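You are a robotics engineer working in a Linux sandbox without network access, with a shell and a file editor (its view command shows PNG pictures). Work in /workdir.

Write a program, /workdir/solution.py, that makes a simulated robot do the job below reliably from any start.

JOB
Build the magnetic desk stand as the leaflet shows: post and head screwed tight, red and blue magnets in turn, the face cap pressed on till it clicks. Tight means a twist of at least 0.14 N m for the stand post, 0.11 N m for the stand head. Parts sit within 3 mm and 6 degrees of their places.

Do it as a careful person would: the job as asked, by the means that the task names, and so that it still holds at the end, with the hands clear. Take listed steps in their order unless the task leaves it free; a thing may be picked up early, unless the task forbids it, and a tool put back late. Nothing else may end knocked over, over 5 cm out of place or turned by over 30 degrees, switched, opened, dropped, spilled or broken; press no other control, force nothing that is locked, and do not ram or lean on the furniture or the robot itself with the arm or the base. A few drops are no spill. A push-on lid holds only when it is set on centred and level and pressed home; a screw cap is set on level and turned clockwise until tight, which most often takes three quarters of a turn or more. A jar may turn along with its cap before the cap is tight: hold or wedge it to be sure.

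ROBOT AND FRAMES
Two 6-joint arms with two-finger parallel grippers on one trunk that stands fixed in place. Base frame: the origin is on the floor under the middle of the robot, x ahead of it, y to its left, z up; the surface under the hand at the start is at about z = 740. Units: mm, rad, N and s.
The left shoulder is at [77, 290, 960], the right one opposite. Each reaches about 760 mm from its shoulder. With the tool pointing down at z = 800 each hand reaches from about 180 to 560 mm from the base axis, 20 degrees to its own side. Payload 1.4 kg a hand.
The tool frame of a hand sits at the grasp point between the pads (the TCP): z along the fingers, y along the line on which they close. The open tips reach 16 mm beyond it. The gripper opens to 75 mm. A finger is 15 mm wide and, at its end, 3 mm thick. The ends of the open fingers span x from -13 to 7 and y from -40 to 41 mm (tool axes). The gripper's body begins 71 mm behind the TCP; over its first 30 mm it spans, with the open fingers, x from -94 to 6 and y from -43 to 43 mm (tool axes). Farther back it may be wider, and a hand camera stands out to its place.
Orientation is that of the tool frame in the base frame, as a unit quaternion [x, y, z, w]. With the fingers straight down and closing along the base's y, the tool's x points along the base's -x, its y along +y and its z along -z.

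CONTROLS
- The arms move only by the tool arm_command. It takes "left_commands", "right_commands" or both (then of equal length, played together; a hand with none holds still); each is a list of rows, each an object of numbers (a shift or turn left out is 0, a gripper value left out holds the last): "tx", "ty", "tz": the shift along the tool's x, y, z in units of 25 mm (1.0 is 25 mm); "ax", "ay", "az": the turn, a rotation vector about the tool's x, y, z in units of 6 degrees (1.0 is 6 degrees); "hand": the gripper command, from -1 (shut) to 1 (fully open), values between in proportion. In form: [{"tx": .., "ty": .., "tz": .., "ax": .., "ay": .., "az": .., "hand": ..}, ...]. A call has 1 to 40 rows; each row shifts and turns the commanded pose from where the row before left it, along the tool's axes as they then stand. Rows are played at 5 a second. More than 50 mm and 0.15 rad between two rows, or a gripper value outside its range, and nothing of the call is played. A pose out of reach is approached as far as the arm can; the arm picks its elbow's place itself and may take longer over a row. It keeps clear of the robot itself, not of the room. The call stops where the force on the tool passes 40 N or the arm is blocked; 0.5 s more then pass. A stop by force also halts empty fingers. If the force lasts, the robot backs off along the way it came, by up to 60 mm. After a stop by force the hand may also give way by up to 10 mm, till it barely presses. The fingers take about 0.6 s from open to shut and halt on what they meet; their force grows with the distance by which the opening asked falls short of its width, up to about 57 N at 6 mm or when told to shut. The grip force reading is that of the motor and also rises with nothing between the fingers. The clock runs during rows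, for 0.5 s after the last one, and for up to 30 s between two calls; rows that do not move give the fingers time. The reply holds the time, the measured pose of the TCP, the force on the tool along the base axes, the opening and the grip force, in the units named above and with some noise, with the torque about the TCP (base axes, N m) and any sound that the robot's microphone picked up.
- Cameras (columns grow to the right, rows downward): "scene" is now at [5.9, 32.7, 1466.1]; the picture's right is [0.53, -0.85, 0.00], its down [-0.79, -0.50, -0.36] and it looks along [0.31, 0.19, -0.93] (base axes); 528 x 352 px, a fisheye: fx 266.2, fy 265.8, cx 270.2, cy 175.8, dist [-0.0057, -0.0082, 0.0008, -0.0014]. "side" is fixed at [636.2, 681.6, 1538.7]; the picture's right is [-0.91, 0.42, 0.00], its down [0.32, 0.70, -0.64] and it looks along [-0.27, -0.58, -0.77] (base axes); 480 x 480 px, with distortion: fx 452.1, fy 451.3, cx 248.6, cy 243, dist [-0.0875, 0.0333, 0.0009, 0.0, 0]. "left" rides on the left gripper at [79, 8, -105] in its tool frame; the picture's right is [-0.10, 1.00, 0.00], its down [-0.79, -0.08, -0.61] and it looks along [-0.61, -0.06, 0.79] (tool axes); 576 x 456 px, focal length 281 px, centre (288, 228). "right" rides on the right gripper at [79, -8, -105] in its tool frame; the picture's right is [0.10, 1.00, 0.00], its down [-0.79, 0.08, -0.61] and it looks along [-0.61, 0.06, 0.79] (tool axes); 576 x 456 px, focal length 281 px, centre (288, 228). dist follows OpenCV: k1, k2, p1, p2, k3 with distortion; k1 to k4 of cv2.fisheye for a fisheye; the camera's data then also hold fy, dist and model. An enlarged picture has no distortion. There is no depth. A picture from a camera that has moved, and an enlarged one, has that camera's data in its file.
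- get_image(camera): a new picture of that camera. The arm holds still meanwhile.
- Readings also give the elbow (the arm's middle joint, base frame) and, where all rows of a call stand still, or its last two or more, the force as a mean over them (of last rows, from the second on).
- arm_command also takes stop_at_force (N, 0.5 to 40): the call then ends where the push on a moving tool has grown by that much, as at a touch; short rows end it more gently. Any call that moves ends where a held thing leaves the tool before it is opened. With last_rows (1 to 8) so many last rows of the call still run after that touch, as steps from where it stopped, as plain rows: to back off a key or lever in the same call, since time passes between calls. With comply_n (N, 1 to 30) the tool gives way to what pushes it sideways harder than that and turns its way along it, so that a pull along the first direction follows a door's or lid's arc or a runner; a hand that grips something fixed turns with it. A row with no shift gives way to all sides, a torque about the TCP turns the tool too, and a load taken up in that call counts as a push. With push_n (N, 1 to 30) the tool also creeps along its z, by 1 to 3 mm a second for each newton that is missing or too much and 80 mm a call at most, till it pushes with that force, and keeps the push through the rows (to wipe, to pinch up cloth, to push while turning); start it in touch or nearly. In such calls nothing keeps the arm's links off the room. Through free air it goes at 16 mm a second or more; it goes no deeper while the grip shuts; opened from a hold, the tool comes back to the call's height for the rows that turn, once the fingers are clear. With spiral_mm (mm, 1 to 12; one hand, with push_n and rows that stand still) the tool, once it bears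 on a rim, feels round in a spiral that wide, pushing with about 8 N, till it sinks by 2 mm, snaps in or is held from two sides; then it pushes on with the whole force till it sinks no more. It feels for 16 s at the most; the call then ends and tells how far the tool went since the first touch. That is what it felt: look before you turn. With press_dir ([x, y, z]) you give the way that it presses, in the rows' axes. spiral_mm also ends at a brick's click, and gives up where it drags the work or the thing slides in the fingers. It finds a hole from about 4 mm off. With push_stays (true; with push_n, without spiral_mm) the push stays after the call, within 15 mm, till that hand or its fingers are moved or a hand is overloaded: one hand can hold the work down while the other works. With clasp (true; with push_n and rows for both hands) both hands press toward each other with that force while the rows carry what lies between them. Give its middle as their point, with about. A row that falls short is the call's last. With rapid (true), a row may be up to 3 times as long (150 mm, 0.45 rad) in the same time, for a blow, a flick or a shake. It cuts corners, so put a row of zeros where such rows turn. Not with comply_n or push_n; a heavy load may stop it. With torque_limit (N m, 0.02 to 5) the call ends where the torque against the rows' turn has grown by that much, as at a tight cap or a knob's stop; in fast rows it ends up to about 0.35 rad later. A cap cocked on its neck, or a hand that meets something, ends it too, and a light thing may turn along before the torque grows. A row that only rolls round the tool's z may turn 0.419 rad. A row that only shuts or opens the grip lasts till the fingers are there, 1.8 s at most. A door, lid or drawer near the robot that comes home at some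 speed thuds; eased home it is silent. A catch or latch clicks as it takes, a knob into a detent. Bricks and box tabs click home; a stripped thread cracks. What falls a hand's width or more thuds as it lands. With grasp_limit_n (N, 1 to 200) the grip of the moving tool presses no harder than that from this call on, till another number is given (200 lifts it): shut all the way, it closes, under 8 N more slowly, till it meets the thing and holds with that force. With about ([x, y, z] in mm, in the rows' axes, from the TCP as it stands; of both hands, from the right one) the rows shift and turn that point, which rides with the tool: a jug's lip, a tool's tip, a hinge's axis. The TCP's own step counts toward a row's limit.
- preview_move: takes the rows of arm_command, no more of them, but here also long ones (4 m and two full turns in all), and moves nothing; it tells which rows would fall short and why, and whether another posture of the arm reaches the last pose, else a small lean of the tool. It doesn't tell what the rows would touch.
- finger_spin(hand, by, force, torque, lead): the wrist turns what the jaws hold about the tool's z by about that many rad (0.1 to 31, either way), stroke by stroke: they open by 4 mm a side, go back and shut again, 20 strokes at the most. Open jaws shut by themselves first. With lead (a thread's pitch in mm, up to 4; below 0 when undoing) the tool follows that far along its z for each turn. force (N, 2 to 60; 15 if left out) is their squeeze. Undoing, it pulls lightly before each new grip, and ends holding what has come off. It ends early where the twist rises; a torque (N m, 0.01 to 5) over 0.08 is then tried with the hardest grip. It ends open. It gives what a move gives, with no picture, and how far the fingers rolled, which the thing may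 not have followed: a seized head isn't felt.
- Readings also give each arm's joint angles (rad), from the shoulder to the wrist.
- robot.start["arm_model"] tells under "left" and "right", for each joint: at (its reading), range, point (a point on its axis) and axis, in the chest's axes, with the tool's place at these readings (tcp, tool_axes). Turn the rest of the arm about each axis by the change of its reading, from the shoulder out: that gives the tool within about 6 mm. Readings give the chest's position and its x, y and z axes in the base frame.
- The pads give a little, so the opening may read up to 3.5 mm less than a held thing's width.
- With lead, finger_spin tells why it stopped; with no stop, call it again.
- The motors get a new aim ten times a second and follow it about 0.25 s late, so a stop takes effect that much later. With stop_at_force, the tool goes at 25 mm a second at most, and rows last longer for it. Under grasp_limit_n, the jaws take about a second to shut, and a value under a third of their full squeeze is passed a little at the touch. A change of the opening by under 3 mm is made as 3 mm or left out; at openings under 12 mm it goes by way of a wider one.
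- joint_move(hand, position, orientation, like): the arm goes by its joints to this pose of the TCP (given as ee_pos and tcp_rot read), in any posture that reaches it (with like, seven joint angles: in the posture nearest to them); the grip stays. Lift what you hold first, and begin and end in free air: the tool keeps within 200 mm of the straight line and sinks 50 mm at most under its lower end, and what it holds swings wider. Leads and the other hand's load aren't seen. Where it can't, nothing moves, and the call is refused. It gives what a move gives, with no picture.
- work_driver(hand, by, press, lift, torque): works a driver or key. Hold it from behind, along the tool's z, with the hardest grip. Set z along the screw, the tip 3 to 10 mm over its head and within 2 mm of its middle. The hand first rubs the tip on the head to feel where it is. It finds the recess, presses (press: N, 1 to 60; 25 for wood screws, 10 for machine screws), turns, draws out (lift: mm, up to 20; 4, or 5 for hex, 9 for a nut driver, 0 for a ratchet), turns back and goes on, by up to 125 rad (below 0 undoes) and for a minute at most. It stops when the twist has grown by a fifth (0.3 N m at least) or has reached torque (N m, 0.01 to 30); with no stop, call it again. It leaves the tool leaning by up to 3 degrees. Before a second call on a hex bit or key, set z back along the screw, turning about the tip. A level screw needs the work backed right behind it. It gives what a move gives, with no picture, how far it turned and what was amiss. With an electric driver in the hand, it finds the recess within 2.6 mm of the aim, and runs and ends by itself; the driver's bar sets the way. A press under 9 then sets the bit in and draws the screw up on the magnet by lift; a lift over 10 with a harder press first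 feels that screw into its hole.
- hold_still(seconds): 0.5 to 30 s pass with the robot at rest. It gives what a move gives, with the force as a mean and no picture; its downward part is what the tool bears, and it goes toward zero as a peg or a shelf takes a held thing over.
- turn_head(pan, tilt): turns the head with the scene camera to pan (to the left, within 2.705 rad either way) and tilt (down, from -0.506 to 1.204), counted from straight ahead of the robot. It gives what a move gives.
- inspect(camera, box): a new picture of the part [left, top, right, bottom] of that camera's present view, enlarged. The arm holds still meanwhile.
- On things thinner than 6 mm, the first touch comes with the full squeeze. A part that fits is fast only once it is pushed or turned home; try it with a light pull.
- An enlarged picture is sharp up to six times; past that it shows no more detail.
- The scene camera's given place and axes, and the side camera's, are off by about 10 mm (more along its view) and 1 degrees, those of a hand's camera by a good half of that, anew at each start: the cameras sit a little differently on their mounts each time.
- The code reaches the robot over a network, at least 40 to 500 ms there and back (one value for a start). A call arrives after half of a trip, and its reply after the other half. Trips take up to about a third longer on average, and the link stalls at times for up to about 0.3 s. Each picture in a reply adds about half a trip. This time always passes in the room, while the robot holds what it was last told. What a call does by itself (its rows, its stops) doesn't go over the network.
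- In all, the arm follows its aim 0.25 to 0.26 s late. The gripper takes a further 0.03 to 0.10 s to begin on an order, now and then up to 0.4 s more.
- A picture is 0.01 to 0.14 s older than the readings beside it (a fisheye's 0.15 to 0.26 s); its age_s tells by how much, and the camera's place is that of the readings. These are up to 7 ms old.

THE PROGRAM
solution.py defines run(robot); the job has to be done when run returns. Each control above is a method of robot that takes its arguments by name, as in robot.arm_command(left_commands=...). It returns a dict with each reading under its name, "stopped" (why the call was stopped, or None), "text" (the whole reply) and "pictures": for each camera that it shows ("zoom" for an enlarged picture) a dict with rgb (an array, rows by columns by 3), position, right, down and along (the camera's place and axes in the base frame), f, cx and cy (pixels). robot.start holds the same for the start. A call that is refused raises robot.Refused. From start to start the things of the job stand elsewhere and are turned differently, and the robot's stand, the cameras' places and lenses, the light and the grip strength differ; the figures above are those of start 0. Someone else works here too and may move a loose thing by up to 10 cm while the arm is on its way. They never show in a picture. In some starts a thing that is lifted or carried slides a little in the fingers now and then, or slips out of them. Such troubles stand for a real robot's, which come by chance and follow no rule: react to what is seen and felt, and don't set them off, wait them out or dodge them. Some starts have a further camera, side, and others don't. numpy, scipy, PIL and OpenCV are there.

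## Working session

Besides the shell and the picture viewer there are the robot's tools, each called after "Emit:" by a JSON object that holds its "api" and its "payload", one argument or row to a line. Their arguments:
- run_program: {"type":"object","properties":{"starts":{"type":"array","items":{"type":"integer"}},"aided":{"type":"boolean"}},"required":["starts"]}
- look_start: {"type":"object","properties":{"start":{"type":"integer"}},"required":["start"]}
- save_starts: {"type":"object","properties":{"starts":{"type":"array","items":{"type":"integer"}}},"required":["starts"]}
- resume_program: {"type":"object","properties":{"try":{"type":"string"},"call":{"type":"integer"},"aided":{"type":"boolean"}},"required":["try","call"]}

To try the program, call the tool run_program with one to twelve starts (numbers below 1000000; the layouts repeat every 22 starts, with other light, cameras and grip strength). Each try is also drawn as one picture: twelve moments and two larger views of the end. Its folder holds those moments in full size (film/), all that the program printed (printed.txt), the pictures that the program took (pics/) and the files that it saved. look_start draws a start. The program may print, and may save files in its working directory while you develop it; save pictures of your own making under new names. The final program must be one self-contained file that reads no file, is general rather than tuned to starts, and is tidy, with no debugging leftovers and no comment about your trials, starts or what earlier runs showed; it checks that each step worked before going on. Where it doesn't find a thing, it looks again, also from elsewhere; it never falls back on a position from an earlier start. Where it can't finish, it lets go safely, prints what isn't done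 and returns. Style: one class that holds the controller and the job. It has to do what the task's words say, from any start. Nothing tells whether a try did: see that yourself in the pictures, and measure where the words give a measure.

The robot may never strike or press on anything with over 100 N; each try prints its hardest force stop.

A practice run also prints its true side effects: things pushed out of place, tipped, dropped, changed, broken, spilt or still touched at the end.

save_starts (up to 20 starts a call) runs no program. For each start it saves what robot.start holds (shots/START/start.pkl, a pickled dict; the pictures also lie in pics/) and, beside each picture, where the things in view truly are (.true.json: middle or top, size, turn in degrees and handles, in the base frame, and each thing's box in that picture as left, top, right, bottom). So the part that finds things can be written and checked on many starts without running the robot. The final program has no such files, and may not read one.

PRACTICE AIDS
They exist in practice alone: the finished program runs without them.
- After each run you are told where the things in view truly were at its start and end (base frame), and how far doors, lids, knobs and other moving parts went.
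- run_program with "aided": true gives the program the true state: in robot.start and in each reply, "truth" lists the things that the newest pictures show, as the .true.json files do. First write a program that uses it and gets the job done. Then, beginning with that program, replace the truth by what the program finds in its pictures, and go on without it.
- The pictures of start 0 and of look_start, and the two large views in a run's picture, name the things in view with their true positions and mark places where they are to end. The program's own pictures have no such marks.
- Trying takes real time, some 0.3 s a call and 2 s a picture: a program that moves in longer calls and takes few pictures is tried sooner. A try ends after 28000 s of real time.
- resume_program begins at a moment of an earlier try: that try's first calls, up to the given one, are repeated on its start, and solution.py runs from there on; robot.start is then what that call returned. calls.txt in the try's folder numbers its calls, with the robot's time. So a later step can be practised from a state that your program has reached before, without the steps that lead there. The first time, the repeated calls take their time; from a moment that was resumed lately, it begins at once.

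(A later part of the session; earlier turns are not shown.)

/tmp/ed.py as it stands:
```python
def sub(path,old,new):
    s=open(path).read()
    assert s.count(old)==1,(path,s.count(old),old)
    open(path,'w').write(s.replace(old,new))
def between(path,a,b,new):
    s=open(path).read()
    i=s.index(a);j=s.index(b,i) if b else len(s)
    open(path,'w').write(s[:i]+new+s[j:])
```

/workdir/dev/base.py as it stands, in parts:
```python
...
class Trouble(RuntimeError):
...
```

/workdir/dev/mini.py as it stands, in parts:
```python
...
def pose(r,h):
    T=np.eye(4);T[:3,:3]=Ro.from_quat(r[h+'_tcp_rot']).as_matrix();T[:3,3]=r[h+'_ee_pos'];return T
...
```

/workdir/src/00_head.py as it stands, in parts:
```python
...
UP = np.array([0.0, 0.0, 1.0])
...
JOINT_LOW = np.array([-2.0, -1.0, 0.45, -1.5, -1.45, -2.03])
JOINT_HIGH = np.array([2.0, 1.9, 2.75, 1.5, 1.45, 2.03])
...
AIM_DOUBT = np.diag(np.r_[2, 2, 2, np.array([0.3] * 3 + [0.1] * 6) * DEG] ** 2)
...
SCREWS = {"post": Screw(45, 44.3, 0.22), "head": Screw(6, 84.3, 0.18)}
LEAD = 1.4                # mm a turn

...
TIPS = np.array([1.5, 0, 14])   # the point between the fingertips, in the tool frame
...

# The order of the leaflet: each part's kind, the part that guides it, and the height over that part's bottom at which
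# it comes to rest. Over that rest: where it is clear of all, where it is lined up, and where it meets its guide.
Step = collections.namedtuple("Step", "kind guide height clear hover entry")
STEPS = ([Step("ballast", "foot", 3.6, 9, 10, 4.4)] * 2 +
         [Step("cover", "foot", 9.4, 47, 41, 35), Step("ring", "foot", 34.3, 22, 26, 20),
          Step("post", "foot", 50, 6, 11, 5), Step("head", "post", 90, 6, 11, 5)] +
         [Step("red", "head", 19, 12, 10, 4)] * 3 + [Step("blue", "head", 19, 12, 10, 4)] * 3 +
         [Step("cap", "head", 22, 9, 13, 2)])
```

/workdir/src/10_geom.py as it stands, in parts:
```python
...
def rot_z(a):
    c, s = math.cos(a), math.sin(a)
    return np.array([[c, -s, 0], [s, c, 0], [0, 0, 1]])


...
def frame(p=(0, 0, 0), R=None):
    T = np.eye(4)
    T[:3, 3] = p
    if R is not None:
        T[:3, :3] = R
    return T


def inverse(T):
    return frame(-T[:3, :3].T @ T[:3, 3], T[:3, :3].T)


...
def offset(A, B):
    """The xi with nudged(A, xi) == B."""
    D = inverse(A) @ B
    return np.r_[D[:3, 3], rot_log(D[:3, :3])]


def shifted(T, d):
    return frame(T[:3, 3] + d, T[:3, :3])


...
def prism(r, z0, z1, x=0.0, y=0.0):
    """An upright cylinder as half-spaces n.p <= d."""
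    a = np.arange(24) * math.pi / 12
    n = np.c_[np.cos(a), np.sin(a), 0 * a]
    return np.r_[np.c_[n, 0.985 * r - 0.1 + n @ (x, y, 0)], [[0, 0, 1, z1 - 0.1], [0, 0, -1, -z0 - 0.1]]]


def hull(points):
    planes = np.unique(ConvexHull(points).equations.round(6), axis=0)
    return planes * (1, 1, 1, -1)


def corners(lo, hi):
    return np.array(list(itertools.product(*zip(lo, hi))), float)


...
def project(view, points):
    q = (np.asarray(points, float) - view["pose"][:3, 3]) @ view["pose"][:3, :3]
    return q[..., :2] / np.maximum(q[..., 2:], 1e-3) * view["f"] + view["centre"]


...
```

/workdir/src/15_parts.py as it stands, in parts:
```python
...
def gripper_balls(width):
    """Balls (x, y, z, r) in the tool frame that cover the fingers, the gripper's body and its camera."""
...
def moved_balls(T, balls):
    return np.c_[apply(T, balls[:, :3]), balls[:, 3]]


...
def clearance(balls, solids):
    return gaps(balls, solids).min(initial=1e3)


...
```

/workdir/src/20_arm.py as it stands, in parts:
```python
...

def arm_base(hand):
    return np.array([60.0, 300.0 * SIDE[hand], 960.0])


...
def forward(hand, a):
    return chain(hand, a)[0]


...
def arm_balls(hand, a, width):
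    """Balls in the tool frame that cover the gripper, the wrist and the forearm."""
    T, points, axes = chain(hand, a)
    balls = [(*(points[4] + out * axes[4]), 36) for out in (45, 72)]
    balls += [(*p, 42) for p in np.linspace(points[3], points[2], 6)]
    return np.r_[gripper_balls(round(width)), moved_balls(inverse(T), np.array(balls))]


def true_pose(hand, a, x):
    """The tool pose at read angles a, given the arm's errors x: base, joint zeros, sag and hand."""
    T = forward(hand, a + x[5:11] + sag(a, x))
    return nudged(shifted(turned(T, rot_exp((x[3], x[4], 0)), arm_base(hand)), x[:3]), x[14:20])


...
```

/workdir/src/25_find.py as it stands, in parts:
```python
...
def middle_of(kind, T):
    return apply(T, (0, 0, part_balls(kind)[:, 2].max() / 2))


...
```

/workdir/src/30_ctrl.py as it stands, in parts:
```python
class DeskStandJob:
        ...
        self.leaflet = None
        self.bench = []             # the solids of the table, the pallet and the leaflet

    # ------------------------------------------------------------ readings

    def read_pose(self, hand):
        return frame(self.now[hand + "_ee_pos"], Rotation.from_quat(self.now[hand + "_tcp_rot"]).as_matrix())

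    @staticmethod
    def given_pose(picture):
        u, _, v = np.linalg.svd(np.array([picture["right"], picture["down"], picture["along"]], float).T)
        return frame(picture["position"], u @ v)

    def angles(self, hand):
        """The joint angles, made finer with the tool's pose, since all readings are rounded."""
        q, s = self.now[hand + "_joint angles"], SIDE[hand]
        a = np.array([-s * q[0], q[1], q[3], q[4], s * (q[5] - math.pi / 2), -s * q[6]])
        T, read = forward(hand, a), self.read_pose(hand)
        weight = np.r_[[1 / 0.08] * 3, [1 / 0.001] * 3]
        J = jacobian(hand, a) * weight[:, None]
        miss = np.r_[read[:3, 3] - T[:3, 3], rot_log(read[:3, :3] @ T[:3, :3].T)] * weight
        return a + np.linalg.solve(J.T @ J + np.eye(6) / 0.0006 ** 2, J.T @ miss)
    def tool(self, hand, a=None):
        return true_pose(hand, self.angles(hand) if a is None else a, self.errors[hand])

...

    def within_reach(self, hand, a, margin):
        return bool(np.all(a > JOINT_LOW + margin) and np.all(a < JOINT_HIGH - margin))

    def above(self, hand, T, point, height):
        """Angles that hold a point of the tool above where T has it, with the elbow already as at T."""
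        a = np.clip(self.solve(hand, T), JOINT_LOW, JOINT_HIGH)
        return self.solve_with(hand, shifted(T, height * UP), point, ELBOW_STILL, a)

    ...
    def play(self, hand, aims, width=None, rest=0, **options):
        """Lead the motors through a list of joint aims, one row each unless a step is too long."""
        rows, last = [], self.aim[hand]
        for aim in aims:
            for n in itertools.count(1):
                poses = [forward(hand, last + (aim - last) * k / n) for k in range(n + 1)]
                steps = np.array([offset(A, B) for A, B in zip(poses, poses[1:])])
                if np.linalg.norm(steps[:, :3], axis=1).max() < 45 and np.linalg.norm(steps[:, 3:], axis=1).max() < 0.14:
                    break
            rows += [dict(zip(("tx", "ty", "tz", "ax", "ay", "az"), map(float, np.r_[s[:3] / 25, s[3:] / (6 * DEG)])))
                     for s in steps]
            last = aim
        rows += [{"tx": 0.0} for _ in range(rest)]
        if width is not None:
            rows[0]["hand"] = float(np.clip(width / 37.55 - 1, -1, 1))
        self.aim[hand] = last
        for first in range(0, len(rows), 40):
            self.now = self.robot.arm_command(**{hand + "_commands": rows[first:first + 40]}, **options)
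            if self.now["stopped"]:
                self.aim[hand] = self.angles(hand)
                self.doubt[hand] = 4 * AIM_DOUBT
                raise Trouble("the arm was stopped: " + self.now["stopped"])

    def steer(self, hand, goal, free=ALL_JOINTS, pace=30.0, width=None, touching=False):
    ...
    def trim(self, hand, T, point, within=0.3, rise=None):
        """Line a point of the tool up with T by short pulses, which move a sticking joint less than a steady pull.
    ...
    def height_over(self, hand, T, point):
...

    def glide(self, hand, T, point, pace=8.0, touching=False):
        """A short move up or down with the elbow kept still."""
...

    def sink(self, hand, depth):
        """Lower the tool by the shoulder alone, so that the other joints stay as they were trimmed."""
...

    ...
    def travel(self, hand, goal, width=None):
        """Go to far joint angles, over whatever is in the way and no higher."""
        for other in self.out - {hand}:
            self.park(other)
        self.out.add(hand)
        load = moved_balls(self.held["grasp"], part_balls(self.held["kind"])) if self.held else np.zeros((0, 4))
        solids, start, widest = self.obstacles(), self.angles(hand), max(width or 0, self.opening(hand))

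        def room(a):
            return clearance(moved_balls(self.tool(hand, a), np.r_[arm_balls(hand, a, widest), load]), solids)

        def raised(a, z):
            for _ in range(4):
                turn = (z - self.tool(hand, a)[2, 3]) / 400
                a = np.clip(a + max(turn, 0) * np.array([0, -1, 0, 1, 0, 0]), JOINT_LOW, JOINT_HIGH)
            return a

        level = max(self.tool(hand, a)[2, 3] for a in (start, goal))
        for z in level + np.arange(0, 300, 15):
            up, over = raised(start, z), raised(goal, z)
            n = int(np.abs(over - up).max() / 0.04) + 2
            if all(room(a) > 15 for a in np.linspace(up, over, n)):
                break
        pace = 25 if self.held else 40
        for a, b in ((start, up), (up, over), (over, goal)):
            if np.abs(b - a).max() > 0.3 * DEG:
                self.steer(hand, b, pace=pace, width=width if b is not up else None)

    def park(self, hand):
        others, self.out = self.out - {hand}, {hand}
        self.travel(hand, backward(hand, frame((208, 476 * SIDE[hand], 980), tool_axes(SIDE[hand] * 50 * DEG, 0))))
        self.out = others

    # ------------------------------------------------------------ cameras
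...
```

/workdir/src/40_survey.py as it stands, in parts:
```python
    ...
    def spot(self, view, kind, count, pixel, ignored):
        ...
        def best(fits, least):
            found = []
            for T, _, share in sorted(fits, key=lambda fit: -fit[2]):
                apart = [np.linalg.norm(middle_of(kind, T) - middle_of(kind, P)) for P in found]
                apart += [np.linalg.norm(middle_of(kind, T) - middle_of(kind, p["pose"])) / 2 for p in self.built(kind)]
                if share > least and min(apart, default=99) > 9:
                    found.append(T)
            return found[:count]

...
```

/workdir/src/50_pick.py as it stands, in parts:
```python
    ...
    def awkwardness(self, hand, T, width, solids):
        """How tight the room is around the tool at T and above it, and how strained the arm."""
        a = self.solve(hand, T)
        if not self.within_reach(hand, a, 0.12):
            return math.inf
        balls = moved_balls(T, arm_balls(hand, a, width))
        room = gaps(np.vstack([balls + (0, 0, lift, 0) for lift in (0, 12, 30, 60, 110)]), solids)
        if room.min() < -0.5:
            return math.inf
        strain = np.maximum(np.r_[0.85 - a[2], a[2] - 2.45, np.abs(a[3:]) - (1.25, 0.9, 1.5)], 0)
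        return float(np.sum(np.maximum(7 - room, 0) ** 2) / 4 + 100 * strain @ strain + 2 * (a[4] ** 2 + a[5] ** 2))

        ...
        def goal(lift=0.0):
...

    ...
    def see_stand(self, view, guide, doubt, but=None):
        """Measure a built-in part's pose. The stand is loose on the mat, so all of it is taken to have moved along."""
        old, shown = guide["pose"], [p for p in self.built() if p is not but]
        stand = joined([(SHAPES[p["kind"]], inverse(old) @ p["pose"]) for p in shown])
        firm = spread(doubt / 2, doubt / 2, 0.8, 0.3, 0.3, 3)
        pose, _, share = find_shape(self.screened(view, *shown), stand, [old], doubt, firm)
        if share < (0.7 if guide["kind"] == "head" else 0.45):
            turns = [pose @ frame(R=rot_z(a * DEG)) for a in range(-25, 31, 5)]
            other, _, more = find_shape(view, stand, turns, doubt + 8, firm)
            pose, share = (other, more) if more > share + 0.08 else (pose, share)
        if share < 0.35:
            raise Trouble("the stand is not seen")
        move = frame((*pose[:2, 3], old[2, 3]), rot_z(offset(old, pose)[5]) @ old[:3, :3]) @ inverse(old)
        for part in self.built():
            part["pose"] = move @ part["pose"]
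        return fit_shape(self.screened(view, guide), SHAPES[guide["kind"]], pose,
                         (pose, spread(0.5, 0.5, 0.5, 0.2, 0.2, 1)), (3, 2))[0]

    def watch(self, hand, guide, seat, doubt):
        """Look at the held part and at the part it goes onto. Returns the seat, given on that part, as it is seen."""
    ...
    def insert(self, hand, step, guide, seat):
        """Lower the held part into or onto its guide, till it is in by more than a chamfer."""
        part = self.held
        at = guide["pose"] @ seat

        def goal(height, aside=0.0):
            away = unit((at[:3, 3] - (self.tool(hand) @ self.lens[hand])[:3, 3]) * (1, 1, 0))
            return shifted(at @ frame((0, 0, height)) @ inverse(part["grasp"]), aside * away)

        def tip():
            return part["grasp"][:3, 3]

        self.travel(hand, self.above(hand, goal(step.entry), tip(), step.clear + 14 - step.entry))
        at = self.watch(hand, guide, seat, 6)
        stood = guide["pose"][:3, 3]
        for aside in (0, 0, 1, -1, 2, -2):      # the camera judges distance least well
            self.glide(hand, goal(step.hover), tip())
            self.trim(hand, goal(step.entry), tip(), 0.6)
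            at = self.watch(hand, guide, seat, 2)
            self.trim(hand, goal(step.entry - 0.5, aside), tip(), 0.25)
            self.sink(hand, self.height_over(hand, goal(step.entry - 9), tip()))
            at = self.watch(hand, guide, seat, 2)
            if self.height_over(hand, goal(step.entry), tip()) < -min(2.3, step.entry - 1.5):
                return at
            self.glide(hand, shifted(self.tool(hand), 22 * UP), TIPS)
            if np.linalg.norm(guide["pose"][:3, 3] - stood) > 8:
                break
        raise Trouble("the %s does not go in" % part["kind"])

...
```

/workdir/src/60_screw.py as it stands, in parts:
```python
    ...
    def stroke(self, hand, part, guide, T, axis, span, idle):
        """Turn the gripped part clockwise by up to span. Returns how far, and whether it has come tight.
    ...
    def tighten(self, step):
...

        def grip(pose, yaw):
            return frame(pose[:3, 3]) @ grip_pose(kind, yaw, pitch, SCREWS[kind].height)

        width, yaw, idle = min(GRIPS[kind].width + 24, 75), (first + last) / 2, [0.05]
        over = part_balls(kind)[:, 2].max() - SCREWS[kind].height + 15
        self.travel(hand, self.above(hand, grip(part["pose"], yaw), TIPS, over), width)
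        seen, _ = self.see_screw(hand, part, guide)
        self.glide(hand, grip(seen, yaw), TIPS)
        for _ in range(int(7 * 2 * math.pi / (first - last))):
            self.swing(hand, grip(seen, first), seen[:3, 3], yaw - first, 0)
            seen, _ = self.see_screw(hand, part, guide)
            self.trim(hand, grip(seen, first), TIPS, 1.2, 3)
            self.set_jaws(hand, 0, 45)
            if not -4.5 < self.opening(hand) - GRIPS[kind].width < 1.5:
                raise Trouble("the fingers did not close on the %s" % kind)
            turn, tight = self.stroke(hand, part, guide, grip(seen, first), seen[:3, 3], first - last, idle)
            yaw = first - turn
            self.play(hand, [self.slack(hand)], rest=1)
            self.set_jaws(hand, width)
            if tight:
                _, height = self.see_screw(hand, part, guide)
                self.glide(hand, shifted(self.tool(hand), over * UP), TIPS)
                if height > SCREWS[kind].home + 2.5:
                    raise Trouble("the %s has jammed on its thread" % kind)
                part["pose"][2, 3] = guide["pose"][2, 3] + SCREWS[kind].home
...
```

```bash
cd /workdir && cat /tmp/ed.py && cat tools/plan.py && cat > /tmp/e1.py <<'E'
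import sys;sys.path.insert(0,'/tmp')
from ed import *
sub('src/00_head.py','''# The order of the leaflet: each part's kind, the part that guides it, and the height over that part's bottom at which
# it comes to rest. Over that rest: where it is clear of all, where it is lined up, and where it meets its guide.
Step = collections.namedtuple("Step", "kind guide height clear hover entry")
STEPS = ([Step("ballast", "foot", 3.6, 9, 10, 4.4)] * 2 +
         [Step("cover", "foot", 9.4, 47, 41, 35), Step("ring", "foot", 34.3, 22, 26, 20),
          Step("post", "foot", 50, 6, 11, 5), Step("head", "post", 90, 6, 11, 5)] +
         [Step("red", "head", 19, 12, 10, 4)] * 3 + [Step("blue", "head", 19, 12, 10, 4)] * 3 +
         [Step("cap", "head", 22, 9, 13, 2)])
''','''# The order of the leaflet: each part's kind, the part that guides it, and the height over that part's bottom at which
# it comes to rest. Over that rest: where it is clear of all, where it is lined up, and where it may catch on an edge.
Step = collections.namedtuple("Step", "kind guide height clear hover edges")
STEPS = ([Step("ballast", "foot", 3.6, 9, 10, [4.4])] * 2 +
         [Step("cover", "foot", 9.4, 47, 41, [35, 24]), Step("ring", "foot", 34.3, 22, 26, [20, 9]),
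          Step("post", "foot", 50, 6, 11, [5]), Step("head", "post", 90, 6, 11, [5])] +
         [Step("red", "head", 19, 12, 10, [4])] * 3 + [Step("blue", "head", 19, 12, 10, [4])] * 3 +
         [Step("cap", "head", 22, 9, 13, [2])])
''')
sub('src/00_head.py','LEAD = 1.4 ','LEAD = 1.25')
sub('src/20_arm.py','''def arm_base(hand):''','''BODY = [hull(corners((-300, -700, 0), (172, 700, 865))), prism(80, 0, 1005, 51, 300), prism(80, 0, 1005, 51, -300)]


def arm_base(hand):''')
sub('src/20_arm.py','''def true_pose(''','''def body_room(hand, a, width):
    """The room between the gripper and the robot's own body, of which the robot keeps it clear."""
    return clearance(moved_balls(forward(hand, a), gripper_balls(round(width))), BODY)


def true_pose(''')
sub('src/30_ctrl.py','''    def within_reach(self, hand, a, margin):
        return bool(np.all(a > JOINT_LOW + margin) and np.all(a < JOINT_HIGH - margin))
''','''    @staticmethod
    def within_reach(hand, a, margin, width=75):
        """Whether the arm can take these angles, and rise a little from there with its elbow still."""
        return (np.all(a > JOINT_LOW + margin) and np.all(a < JOINT_HIGH - margin) and
                all(body_room(hand, a + rise * np.array([0, -1, 0, 0.6, 0, 0]), width) > 0 for rise in (0, 0.2)))
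''')
sub('src/30_ctrl.py','''            if self.now["stopped"]:
                self.aim[hand] = self.angles(hand)
                self.doubt[hand] = 4 * AIM_DOUBT
                raise Trouble("the arm was stopped: " + self.now["stopped"])
''','''            if self.now["stopped"] or "out of reach" in self.now["text"]:
                self.aim[hand] = self.angles(hand)
                self.doubt[hand] = 4 * AIM_DOUBT
                raise Trouble("the arm did not get there: " + (self.now["stopped"] or "out of reach"))
''')
between('src/30_ctrl.py','''        def room(a):
            return clearance(moved_balls(self.tool''','''        pace = 25 if self.held''','''        def room(a):
            balls = moved_balls(self.tool(hand, a), np.r_[arm_balls(hand, a, widest), load])
            return min(clearance(balls, solids), body_room(hand, a, widest) + 10)

        def raised(a, z):
            for _ in range(60):
                lack = z - self.tool(hand, a)[2, 3]
                if lack < 2:
                    break
                joint = 1 if body_room(hand, a, widest) > 30 and a[1] > -0.4 or a[2] < 1.2 else 2
                a = np.clip(a + min(lack / 400, 0.04) * (np.eye(6)[3] - np.eye(6)[joint]), JOINT_LOW, JOINT_HIGH - 0.06)
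            return a

        def shortfall(a, b, least):
            return least - min(room(c) for c in np.linspace(a, b, int(np.abs(b - a).max() / 0.04) + 2))

        ways, level = [], max(self.tool(hand, a)[2, 3] for a in (start, goal))
        for z in level + np.arange(0, 300, 15):
            up, over = raised(start, z), raised(goal, z)
            ways.append((max(shortfall(up, over, 15), shortfall(start, up, min(room(start) - 4, 8)),
                             shortfall(over, goal, min(room(goal) - 4, 8))), up, over))
            if ways[-1][0] < 0:
                break
        _, up, over = min(ways, key=lambda way: way[0])
''')
sub('src/50_pick.py','if not self.within_reach(hand, a, 0.12):','if not self.within_reach(hand, a, 0.12, width):')
sub('src/50_pick.py','''        move = frame((*pose[:2, 3], old[2, 3]), rot_z(offset(old, pose)[5]) @ old[:3, :3]) @ inverse(old)
''','''        move = frame((*pose[:2, 3], 0), rot_z(offset(old, pose)[5])) @ frame((*-old[:2, 3], 0))
''')
between('src/50_pick.py','''        self.travel(hand, self.above(hand, goal(step.entry), tip()''','''        raise Trouble("the %s does not go in"''','''        entry = step.edges[0]
        self.travel(hand, self.above(hand, goal(entry), tip(), step.clear + 14 - entry))
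        at = self.watch(hand, guide, seat, 6)
        stood = guide["pose"][:3, 3]
        for aside in (0, 0, 1, -1, 2, -2):      # the camera judges distance least well
            self.glide(hand, goal(step.hover), tip())
            self.trim(hand, goal(entry), tip(), 0.6)
            at = self.watch(hand, guide, seat, 2)
            for edge in step.edges:
                self.trim(hand, goal(edge - 0.5, aside), tip(), 0.25)
                self.sink(hand, self.height_over(hand, goal(edge - 9), tip()))
                at = self.watch(hand, guide, seat, 2)
                if self.height_over(hand, goal(edge), tip()) > -min(2.3, edge - 1.5):
                    break
            else:
                return at
            self.glide(hand, shifted(self.tool(hand), (22 + entry - edge) * UP), TIPS)
            if np.linalg.norm(guide["pose"][:3, 3] - stood) > 8:
                break
''')
sub('src/40_survey.py','''                if share > least and min(apart, default=99) > 9:
''','''                px = np.clip(project(view, middle_of(kind, T)).astype(int)[::-1], 0, np.subtract(ignored.shape, 1))
                if share > least and min(apart, default=99) > 9 and not ignored[tuple(px)]:
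''')
sub('src/60_screw.py','''        self.glide(hand, grip(seen, yaw), TIPS)
        for _ in''','''        self.glide(hand, grip(seen, yaw), TIPS)
        stood = seen[:3, 3]
        for _ in''')
sub('src/60_screw.py','''            turn, tight = self.stroke(hand, part, guide, grip(seen, first), seen[:3, 3], first - last, idle)
''','''            kept = shifted(seen, np.clip(stood - seen[:3, 3], -5, 5) * (1, 1, 0))     # against the stand's creeping off
            turn, tight = self.stroke(hand, part, guide, grip(kept, first), kept[:3, 3], first - last, idle)
''')
E
python3 /tmp/e1.py && sed -i '/^START=int/d' dev/t8.py && ./build.sh dev/base.py dev/t8.py && time python3 tools/plan.py 2 5 6 10 12 14 15 16 2>&1 | tail -30
```

```text
def sub(path,old,new):
    s=open(path).read()
    assert s.count(old)==1,(path,s.count(old),old)
    open(path,'w').write(s.replace(old,new))
def between(path,a,b,new):
    s=open(path).read()
    i=s.index(a);j=s.index(b,i) if b else len(s)
    open(path,'w').write(s[:i]+new+s[j:])
import sys,time;sys.path.insert(0,'/workdir/tools')
from vis import *
exec(compile(''.join(open(f).read() for f in sorted(glob.glob('/workdir/src/[3-8]*.py'))),'ctrl','exec'))
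KIND={'stand foot':'foot','ballast weight':'ballast','foot cover':'cover','trim ring':'ring','stand post':'post','stand head':'head','red magnet':'red','blue magnet':'blue','face cap':'cap'}
class R:pass
def job(n):
    r=R();r.start=pickle.load(open('shots/%d/start.pkl'%n,'rb'));j=DeskStandJob(r);j.out={'left'}
    for t in truth(n):
        c=np.array(t['centre'])
        if 'pallet' in t['name']:j.pallet=frame((c[0],c[1],MAT))
        if t['name'] in KIND:
            k=KIND[t['name']];yaw=t['yaw']*DEG+(math.pi/2 if k in('ballast','foot') else 0)
            T=frame((c[0],c[1],t['foot_top_z'][0]),rot_z(yaw))
            if 5<t['tilt']<175:T=shifted(resting(k,rot_z(yaw)@rot_y(90*DEG if t['tilt']>80 else 0)),(c[0],c[1],TABLE if k in COLOURS or k=='head' else MAT))
            j.parts.append(dict(kind=k,pose=T,built=k=='foot'))
    j.foot=next(p for p in j.parts if p['kind']=='foot')
    boxes=(((-210,-900,-300),(700,900,-12)),((-150,-350,-12),(150,350,0)))
    j.bench=[hull(apply(j.pallet,corners(*b))) for b in boxes]+[prism(4,MAT,MAT+11,*apply(j.pallet,p)[:2]) for p in PEGS]
    j.leaflet=apply(j.pallet@frame((215,30,-12)),LEAFLET_BULK);j.bench.append(hull(j.leaflet))
    return j
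if __name__=='__main__':
  for n in map(int,sys.argv[1:]):
    j=job(n);out=[];t0=time.time()
    for step in STEPS:
        g,seat=j.seat_for(step)
        ws=[j.plan(p,g['pose']@seat) for p in j.loose(step.kind)]
        if not ws:out.append(step.kind+' MISSING');continue
        w=min(ws,key=lambda w:w.cost);p=w.part
        out.append('%s %s'%(step.kind[:3],'%s%d c%.0f'%(w.hand[0],round(w.pitch/DEG),w.cost) if w.hand else 'INF')+(str((p['pose'][:2,3]-j.foot['pose'][:2,3]).astype(int)) if w.cost>30 else ''))
        if w.hand:j.out={w.hand}
        p['built']=True;p['pose']=g['pose']@seat
        if step.kind in SCREWS:
            p['pose']=shifted(p['pose'],-5.7*UP)
            if step.kind=='head':p['pose']=p['pose']@frame(R=rot_z(n*17*DEG))
            out.append('/'.join('%d:%d'%(round(x[0]/DEG),round((x[1]-x[2])/DEG)) for x in [j.plan_strokes(h,p)[-3:] for h in SIDE]))
    print(n,j.foot['pose'][:2,3].astype(int),'%.0fs'%(time.time()-t0),' | '.join(out),flush=True)
2 [430 100] 34s bal l10 c8 | bal l10 c8 | cov l10 c4 | rin l10 c9 | pos l10 c0 | 10:160/35:130 | hea l-10 c10 | 10:160/45:130 | red l10 c11 | red l20 c12 | red l5 c13 | blu l15 c29 | blu l15 c28 | blu r30 c32[-183   45] | cap r25 c7
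5 [430  50] 16s bal l10 c8 | bal l10 c9 | cov l10 c5 | rin l10 c9 | pos l10 c0 | 10:160/20:150 | hea l20 c1 | 10:160/30:140 | red l10 c11 | red r15 c13 | red INF[-203   80] | blu r20 c29 | blu l15 c30 | blu l25 c31[-140 -266] | cap r20 c5
6 [580 100] 11s bal l25 c12 | bal l20 c9 | cov l20 c7 | rin l20 c11 | pos l25 c3 | 35:120/55:80 | hea l35 c9 | 50:130/55:60 | red l30 c16 | red l40 c22 | red INF[-200   50] | blu l30 c39[-140 -266] | blu r50 c54[  95 -192] | blu INF[-196  -61] | cap r50 c20
10 [380  50] 16s bal l10 c8 | bal l0 c10 | cov l10 c5 | rin l0 c10 | pos l10 c0 | 10:160/10:160 | hea r10 c1 | 10:160/20:150 | red r10 c11 | red r15 c11 | red r15 c12 | blu l20 c30[-140 -266] | blu r15 c30 | blu l0 c41[-175  -33] | cap r15 c4
12 [530   0] 13s bal l30 c13 | bal l20 c10 | cov l20 c7 | rin l25 c11 | pos l25 c3 | 35:120/35:120 | hea r30 c6 | 50:130/50:130 | red r25 c14 | red r30 c16 | red l30 c17 | blu r30 c34[-140 -266] | blu l35 c37[-144 -229] | blu INF[-200   21] | cap r30 c7
14 [430   0] 12s bal l10 c9 | bal l10 c9 | cov l10 c4 | rin l10 c9 | pos l10 c0 | 10:160/10:160 | hea r15 c1 | 20:150/20:150 | red r10 c11 | red r15 c11 | red r15 c11 | blu r15 c28 | blu l35 c35[-140 -266] | blu INF[-204  -63] | cap r15 c4
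15 [430   0] 13s bal l10 c9 | bal l10 c9 | cov l10 c4 | rin l10 c9 | pos l10 c0 | 10:160/10:160 | hea r15 c1 | 20:150/20:150 | red r10 c11 | red r20 c12 | red l20 c14 | blu r15 c29 | blu r15 c35[-140 -266] | blu INF[-202 -205] | cap r15 c3
16 [380   0] 16s bal l10 c9 | bal l0 c10 | cov l10 c5 | rin l5 c10 | pos l10 c0 | 10:160/10:160 | hea r10 c1 | 10:160/10:160 | red r10 c11 | red r10 c11 | red r10 c12 | blu r15 c28 | blu r15 c29 | blu l30 c32[-140 -266] | cap r10 c4
real	2m11.871s
user	1m57.199s
sys	0m12.321s
```

Emit:
{"api": "run_program", "payload": {
  "starts": [9,10,0,3,7],
  "aided": true
}}

```text
start 9: the program ran to its end; ended at 1043 s after 668 calls; force stops 0; side effects: none; picture: runs/029_start9/film.png
truly, at the start (base frame, mm): ballast weight middle [295.0, 185.0, 759.0], turned -87.0 degrees; ballast weight middle [360.0, 185.0, 759.0], turned -94.0 degrees; foot cover middle [418.0, 368.0, 764.0], turned 38.0 degrees; trim ring middle [315.0, 315.0, 757.0], turned -90.0 degrees; red magnet middle [496.0, -70.0, 758.0], turned -85.0 degrees; blue magnet middle [367.0, -122.0, 758.0], turned 5.0 degrees; red magnet middle [466.0, -35.0, 758.0], turned 15.0 degrees; blue magnet middle [247.0, -102.0, 758.0], turned 154.0 degrees; red magnet middle [350.0, -216.0, 758.0], turned -90.0 degrees; blue magnet middle [290.0, -216.0, 758.0], turned -90.0 degrees; stand post middle [465.0, 185.0, 800.0], turned -90.0 degrees; stand head middle [429.0, -126.0, 763.0], turned -51.0 degrees; face cap middle [520.0, -218.0, 760.0], turned -85.0 degrees; stand foot middle [430.0, 50.0, 780.0], turned -90.0 degrees; desk stand pallet middle [390.0, 50.0, 751.0], turned -90.0 degrees; desk stand leaflet middle [684.0, 69.0, 873.0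], turned -94.0 degrees
truly, at the end (base frame, mm): ballast weight middle [408.0, 57.0, 763.0], turned -100.0 degrees; ballast weight middle [454.0, 49.0, 763.0], turned -100.0 degrees; foot cover middle [431.0, 52.0, 774.0], turned -16.0 degrees; trim ring middle [432.0, 53.0, 792.0], turned -147.0 degrees; red magnet middle [496.0, -70.0, 758.0], turned -85.0 degrees; blue magnet middle [367.0, -122.0, 758.0], turned 5.0 degrees; red magnet middle [466.0, -35.0, 758.0], turned 15.0 degrees; blue magnet middle [247.0, -102.0, 758.0], turned 154.0 degrees; red magnet middle [350.0, -216.0, 758.0], turned -90.0 degrees; blue magnet middle [290.0, -216.0, 758.0], turned -90.0 degrees; stand post middle [432.0, 52.0, 845.0], turned -151.0 degrees; stand head middle [429.0, -126.0, 763.0], turned -51.0 degrees; face cap middle [520.0, -218.0, 760.0], turned -85.0 degrees; stand foot middle [432.0, 52.0, 780.0], turned -100.0 degrees; desk stand pallet middle [390.0, 50.0, 751.0], turned -90.0 degrees; desk stand leaflet middle [684.0, 69.0, 873.0], turned -94.0 degrees

start 10: the program ran to its end; ended at 2562 s after 1326 calls; force stops 0; side effects: none; picture: runs/029_start10/film.png
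truly, at the start (base frame, mm): ballast weight middle [245.0, 185.0, 759.0], turned -87.0 degrees; ballast weight middle [310.0, 185.0, 759.0], turned -94.0 degrees; foot cover middle [423.0, 368.0, 764.0], turned -14.0 degrees; trim ring middle [265.0, 315.0, 757.0], turned -90.0 degrees; red magnet middle [472.0, 30.0, 758.0], turned 131.0 degrees; blue magnet middle [489.0, -204.0, 758.0], turned 163.0 degrees; red magnet middle [226.0, -29.0, 758.0], turned -85.0 degrees; blue magnet middle [205.0, 17.0, 758.0], turned -81.0 degrees; red magnet middle [300.0, -216.0, 758.0], turned -90.0 degrees; blue magnet middle [240.0, -216.0, 758.0], turned -90.0 degrees; stand post middle [415.0, 185.0, 800.0], turned -90.0 degrees; stand head middle [430.0, -98.0, 763.0], turned -95.0 degrees; face cap middle [415.0, -215.0, 760.0], turned -90.0 degrees; stand foot middle [380.0, 50.0, 780.0], turned -90.0 degrees; desk stand pallet middle [340.0, 50.0, 751.0], turned -90.0 degrees; desk stand leaflet middle [644.0, 102.0, 873.0], turned -94.0 degrees
truly, at the end (base frame, mm): ballast weight middle [296.0, 181.0, 763.0], turned 73.0 degrees; ballast weight middle [340.0, 168.0, 763.0], turned 73.0 degrees; foot cover middle [318.0, 176.0, 774.0], turned 99.0 degrees; trim ring middle [318.0, 175.0, 792.0], turned -14.0 degrees; red magnet middle [304.0, 187.0, 907.0], turned 143.0 degrees; blue magnet middle [321.0, 193.0, 907.0], turned -57.0 degrees; red magnet middle [335.0, 181.0, 907.0], turned -56.0 degrees; blue magnet middle [331.0, 164.0, 907.0], turned -114.0 degrees; red magnet middle [314.0, 157.0, 907.0], turned -52.0 degrees; blue magnet middle [300.0, 169.0, 907.0], turned -55.0 degrees; stand post middle [318.0, 175.0, 845.0], turned 11.0 degrees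; stand head middle [318.0, 175.0, 894.0], turned 49.0 degrees; face cap middle [318.0, 175.0, 909.0], turned -38.0 degrees; stand foot middle [318.0, 175.0, 780.0], turned 73.0 degrees; desk stand pallet middle [340.0, 51.0, 751.0], turned -90.0 degrees; desk stand leaflet middle [644.0, 102.0, 873.0], turned -94.0 degrees

start 0: the program ran to its end; ended at 2679 s after 1342 calls; force stops 0; side effects: none; picture: runs/029_start0/film.png
truly, at the start (base frame, mm): ballast weight middle [345.0, 185.0, 759.0], turned -87.0 degrees; ballast weight middle [410.0, 185.0, 759.0], turned -94.0 degrees; foot cover middle [530.0, 374.0, 764.0], turned -153.0 degrees; trim ring middle [365.0, 315.0, 757.0], turned -90.0 degrees; red magnet middle [608.0, 64.0, 746.0], turned 130.0 degrees; blue magnet middle [437.0, -108.0, 758.0], turned 151.0 degrees; red magnet middle [411.0, -69.0, 758.0], turned 22.0 degrees; blue magnet middle [298.0, -106.0, 758.0], turned -91.0 degrees; red magnet middle [400.0, -216.0, 758.0], turned -90.0 degrees; blue magnet middle [340.0, -216.0, 758.0], turned -90.0 degrees; stand post middle [515.0, 185.0, 800.0], turned -90.0 degrees; stand head middle [543.0, -94.0, 763.0], turned 141.0 degrees; face cap middle [572.0, -243.0, 760.0], turned -43.0 degrees; desk stand pallet middle [440.0, 50.0, 751.0], turned -90.0 degrees; stand foot middle [480.0, 50.0, 780.0], turned -90.0 degrees
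truly, at the end (base frame, mm): ballast weight middle [440.0, 115.0, 763.0], turned 152.0 degrees; ballast weight middle [419.0, 75.0, 763.0], turned 152.0 degrees; foot cover middle [429.0, 94.0, 774.0], turned 54.0 degrees; trim ring middle [428.0, 95.0, 792.0], turned 106.0 degrees; red magnet middle [432.0, 77.0, 907.0], turned 105.0 degrees; blue magnet middle [416.0, 82.0, 907.0], turned 150.0 degrees; red magnet middle [443.0, 106.0, 907.0], turned 42.0 degrees; blue magnet middle [426.0, 112.0, 907.0], turned -21.0 degrees; red magnet middle [412.0, 101.0, 907.0], turned -81.0 degrees; blue magnet middle [446.0, 89.0, 907.0], turned -79.0 degrees; stand post middle [429.0, 95.0, 845.0], turned 111.0 degrees; stand head middle [429.0, 95.0, 894.0], turned 131.0 degrees; face cap middle [427.0, 93.0, 912.0], turned -7.0 degrees; stand foot middle [429.0, 95.0, 780.0], turned 152.0 degrees; desk stand pallet middle [439.0, 50.0, 751.0], turned -90.0 degrees; desk stand leaflet middle [746.0, 27.0, 873.0], turned -85.0 degrees

start 3: the program ran to its end; ended at 2475 s after 1474 calls; force stops 0; side effects: none; picture: runs/029_start3/film.png
truly, at the start (base frame, mm): ballast weight middle [345.0, 135.0, 759.0], turned -87.0 degrees; ballast weight middle [410.0, 135.0, 759.0], turned -94.0 degrees; foot cover middle [478.0, 293.0, 764.0], turned 71.0 degrees; trim ring middle [365.0, 265.0, 757.0], turned -90.0 degrees; red magnet middle [585.0, 34.0, 758.0], turned 152.0 degrees; blue magnet middle [335.0, 34.0, 758.0], turned 154.0 degrees; red magnet middle [508.0, -72.0, 758.0], turned -45.0 degrees; blue magnet middle [431.0, -132.0, 758.0], turned 158.0 degrees; red magnet middle [400.0, -266.0, 758.0], turned -90.0 degrees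; blue magnet middle [340.0, -266.0, 758.0], turned -90.0 degrees; stand post middle [515.0, 135.0, 800.0], turned -90.0 degrees; stand head middle [486.0, -217.0, 763.0], turned 93.0 degrees; face cap middle [547.0, -291.0, 760.0], turned -90.0 degrees; desk stand pallet middle [440.0, 0.0, 751.0], turned -90.0 degrees; stand foot middle [480.0, 0.0, 780.0], turned -90.0 degrees
truly, at the end (base frame, mm): ballast weight middle [421.0, -32.0, 763.0], turned 164.0 degrees; ballast weight middle [407.0, -76.0, 763.0], turned 163.0 degrees; foot cover middle [413.0, -55.0, 774.0], turned -100.0 degrees; trim ring middle [414.0, -54.0, 792.0], turned 119.0 degrees; red magnet middle [399.0, -65.0, 907.0], turned 143.0 degrees; blue magnet middle [428.0, -43.0, 907.0], turned 143.0 degrees; red magnet middle [430.0, -61.0, 908.0], turned -124.0 degrees; blue magnet middle [416.0, -72.0, 907.0], turned 156.0 degrees; red magnet middle [410.0, -36.0, 907.0], turned -51.0 degrees; blue magnet middle [396.0, -47.0, 907.0], turned -21.0 degrees; stand post middle [413.0, -55.0, 845.0], turned 131.0 degrees; stand head middle [413.0, -55.0, 894.0], turned 68.0 degrees; face cap middle [413.0, -55.0, 909.0], turned -80.0 degrees; stand foot middle [413.0, -55.0, 780.0], turned 163.0 degrees; desk stand pallet middle [439.0, 0.0, 751.0], turned -90.0 degrees; desk stand leaflet middle [718.0, -1.0, 873.0], turned -87.0 degrees

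start 7: the program crashed; ended at 2614 s after 1320 calls; force stops 0; side effects: none; picture: runs/029_start7/film.png
truly, at the start (base frame, mm): ballast weight middle [345.0, 185.0, 759.0], turned -87.0 degrees; ballast weight middle [410.0, 185.0, 759.0], turned -94.0 degrees; foot cover middle [513.0, 380.0, 764.0], turned 39.0 degrees; trim ring middle [365.0, 315.0, 757.0], turned -90.0 degrees; red magnet middle [299.0, -129.0, 758.0], turned 13.0 degrees; blue magnet middle [374.0, -201.0, 758.0], turned 92.0 degrees; red magnet middle [550.0, -2.0, 758.0], turned -79.0 degrees; blue magnet middle [306.0, 39.0, 758.0], turned -81.0 degrees; red magnet middle [400.0, -216.0, 758.0], turned -90.0 degrees; blue magnet middle [340.0, -216.0, 758.0], turned -90.0 degrees; stand post middle [515.0, 185.0, 800.0], turned -90.0 degrees; stand head middle [471.0, -168.0, 763.0], turned 36.0 degrees; face cap middle [567.0, -246.0, 760.0], turned 119.0 degrees; desk stand pallet middle [440.0, 50.0, 751.0], turned -90.0 degrees; stand foot middle [480.0, 50.0, 780.0], turned -90.0 degrees
truly, at the end (base frame, mm): ballast weight middle [501.0, 23.0, 763.0], turned 60.0 degrees; ballast weight middle [541.0, 0.0, 763.0], turned 60.0 degrees; foot cover middle [521.0, 12.0, 774.0], turned 143.0 degrees; trim ring middle [520.0, 13.0, 792.0], turned 29.0 degrees; red magnet middle [527.0, -5.0, 907.0], turned 42.0 degrees; blue magnet middle [374.0, -201.0, 758.0], turned 92.0 degrees; red magnet middle [559.0, -29.0, 758.0], turned -54.0 degrees; blue magnet middle [306.0, 39.0, 758.0], turned -81.0 degrees; red magnet middle [533.0, 26.0, 907.0], turned -61.0 degrees; blue magnet middle [340.0, -216.0, 758.0], turned -90.0 degrees; stand post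 middle [521.0, 12.0, 845.0], turned 26.0 degrees; stand head middle [521.0, 12.0, 894.0], turned -161.0 degrees; face cap middle [567.0, -246.0, 760.0], turned 119.0 degrees; blue t-shirt middle [606.0, 653.0, 784.0], its own corners (two of the hem, then the upper outer ends) [[513.0, 645.0, 743.0], [617.0, 671.0, 742.0], [526.0, 528.0, 752.0], [538.0, 712.0, 741.0]], the middle of its top edge [716.0, 622.0, 744.0], 12% lying open; desk stand pallet middle [440.0, 50.0, 751.0], turned -90.0 degrees; stand foot middle [521.0, 12.0, 780.0], turned 60.0 degrees
Traceback (most recent call last):
  File "solution.py", line 1804, in run
    j.persist(j.place,step)
    ~~~~~~~~~^^^^^^^^^^^^^^
  File "solution.py", line 1657, in persist
    raise last
  File "solution.py", line 1654, in persist
    return action(*details)
  File "solution.py", line 1501, in place
    hand, guide, seat = self.fetch(step)
                        ~~~~~~~~~~^^^^^^
  File "solution.py", line 1385, in fetch
    self.search(step.kind)
    ~~~~~~~~~~~^^^^^^^^^^^
  File "solution.py", line 1244, in search
    raise Trouble("no %s is found" % kind)
<run_path>.Trouble: no red is found
```

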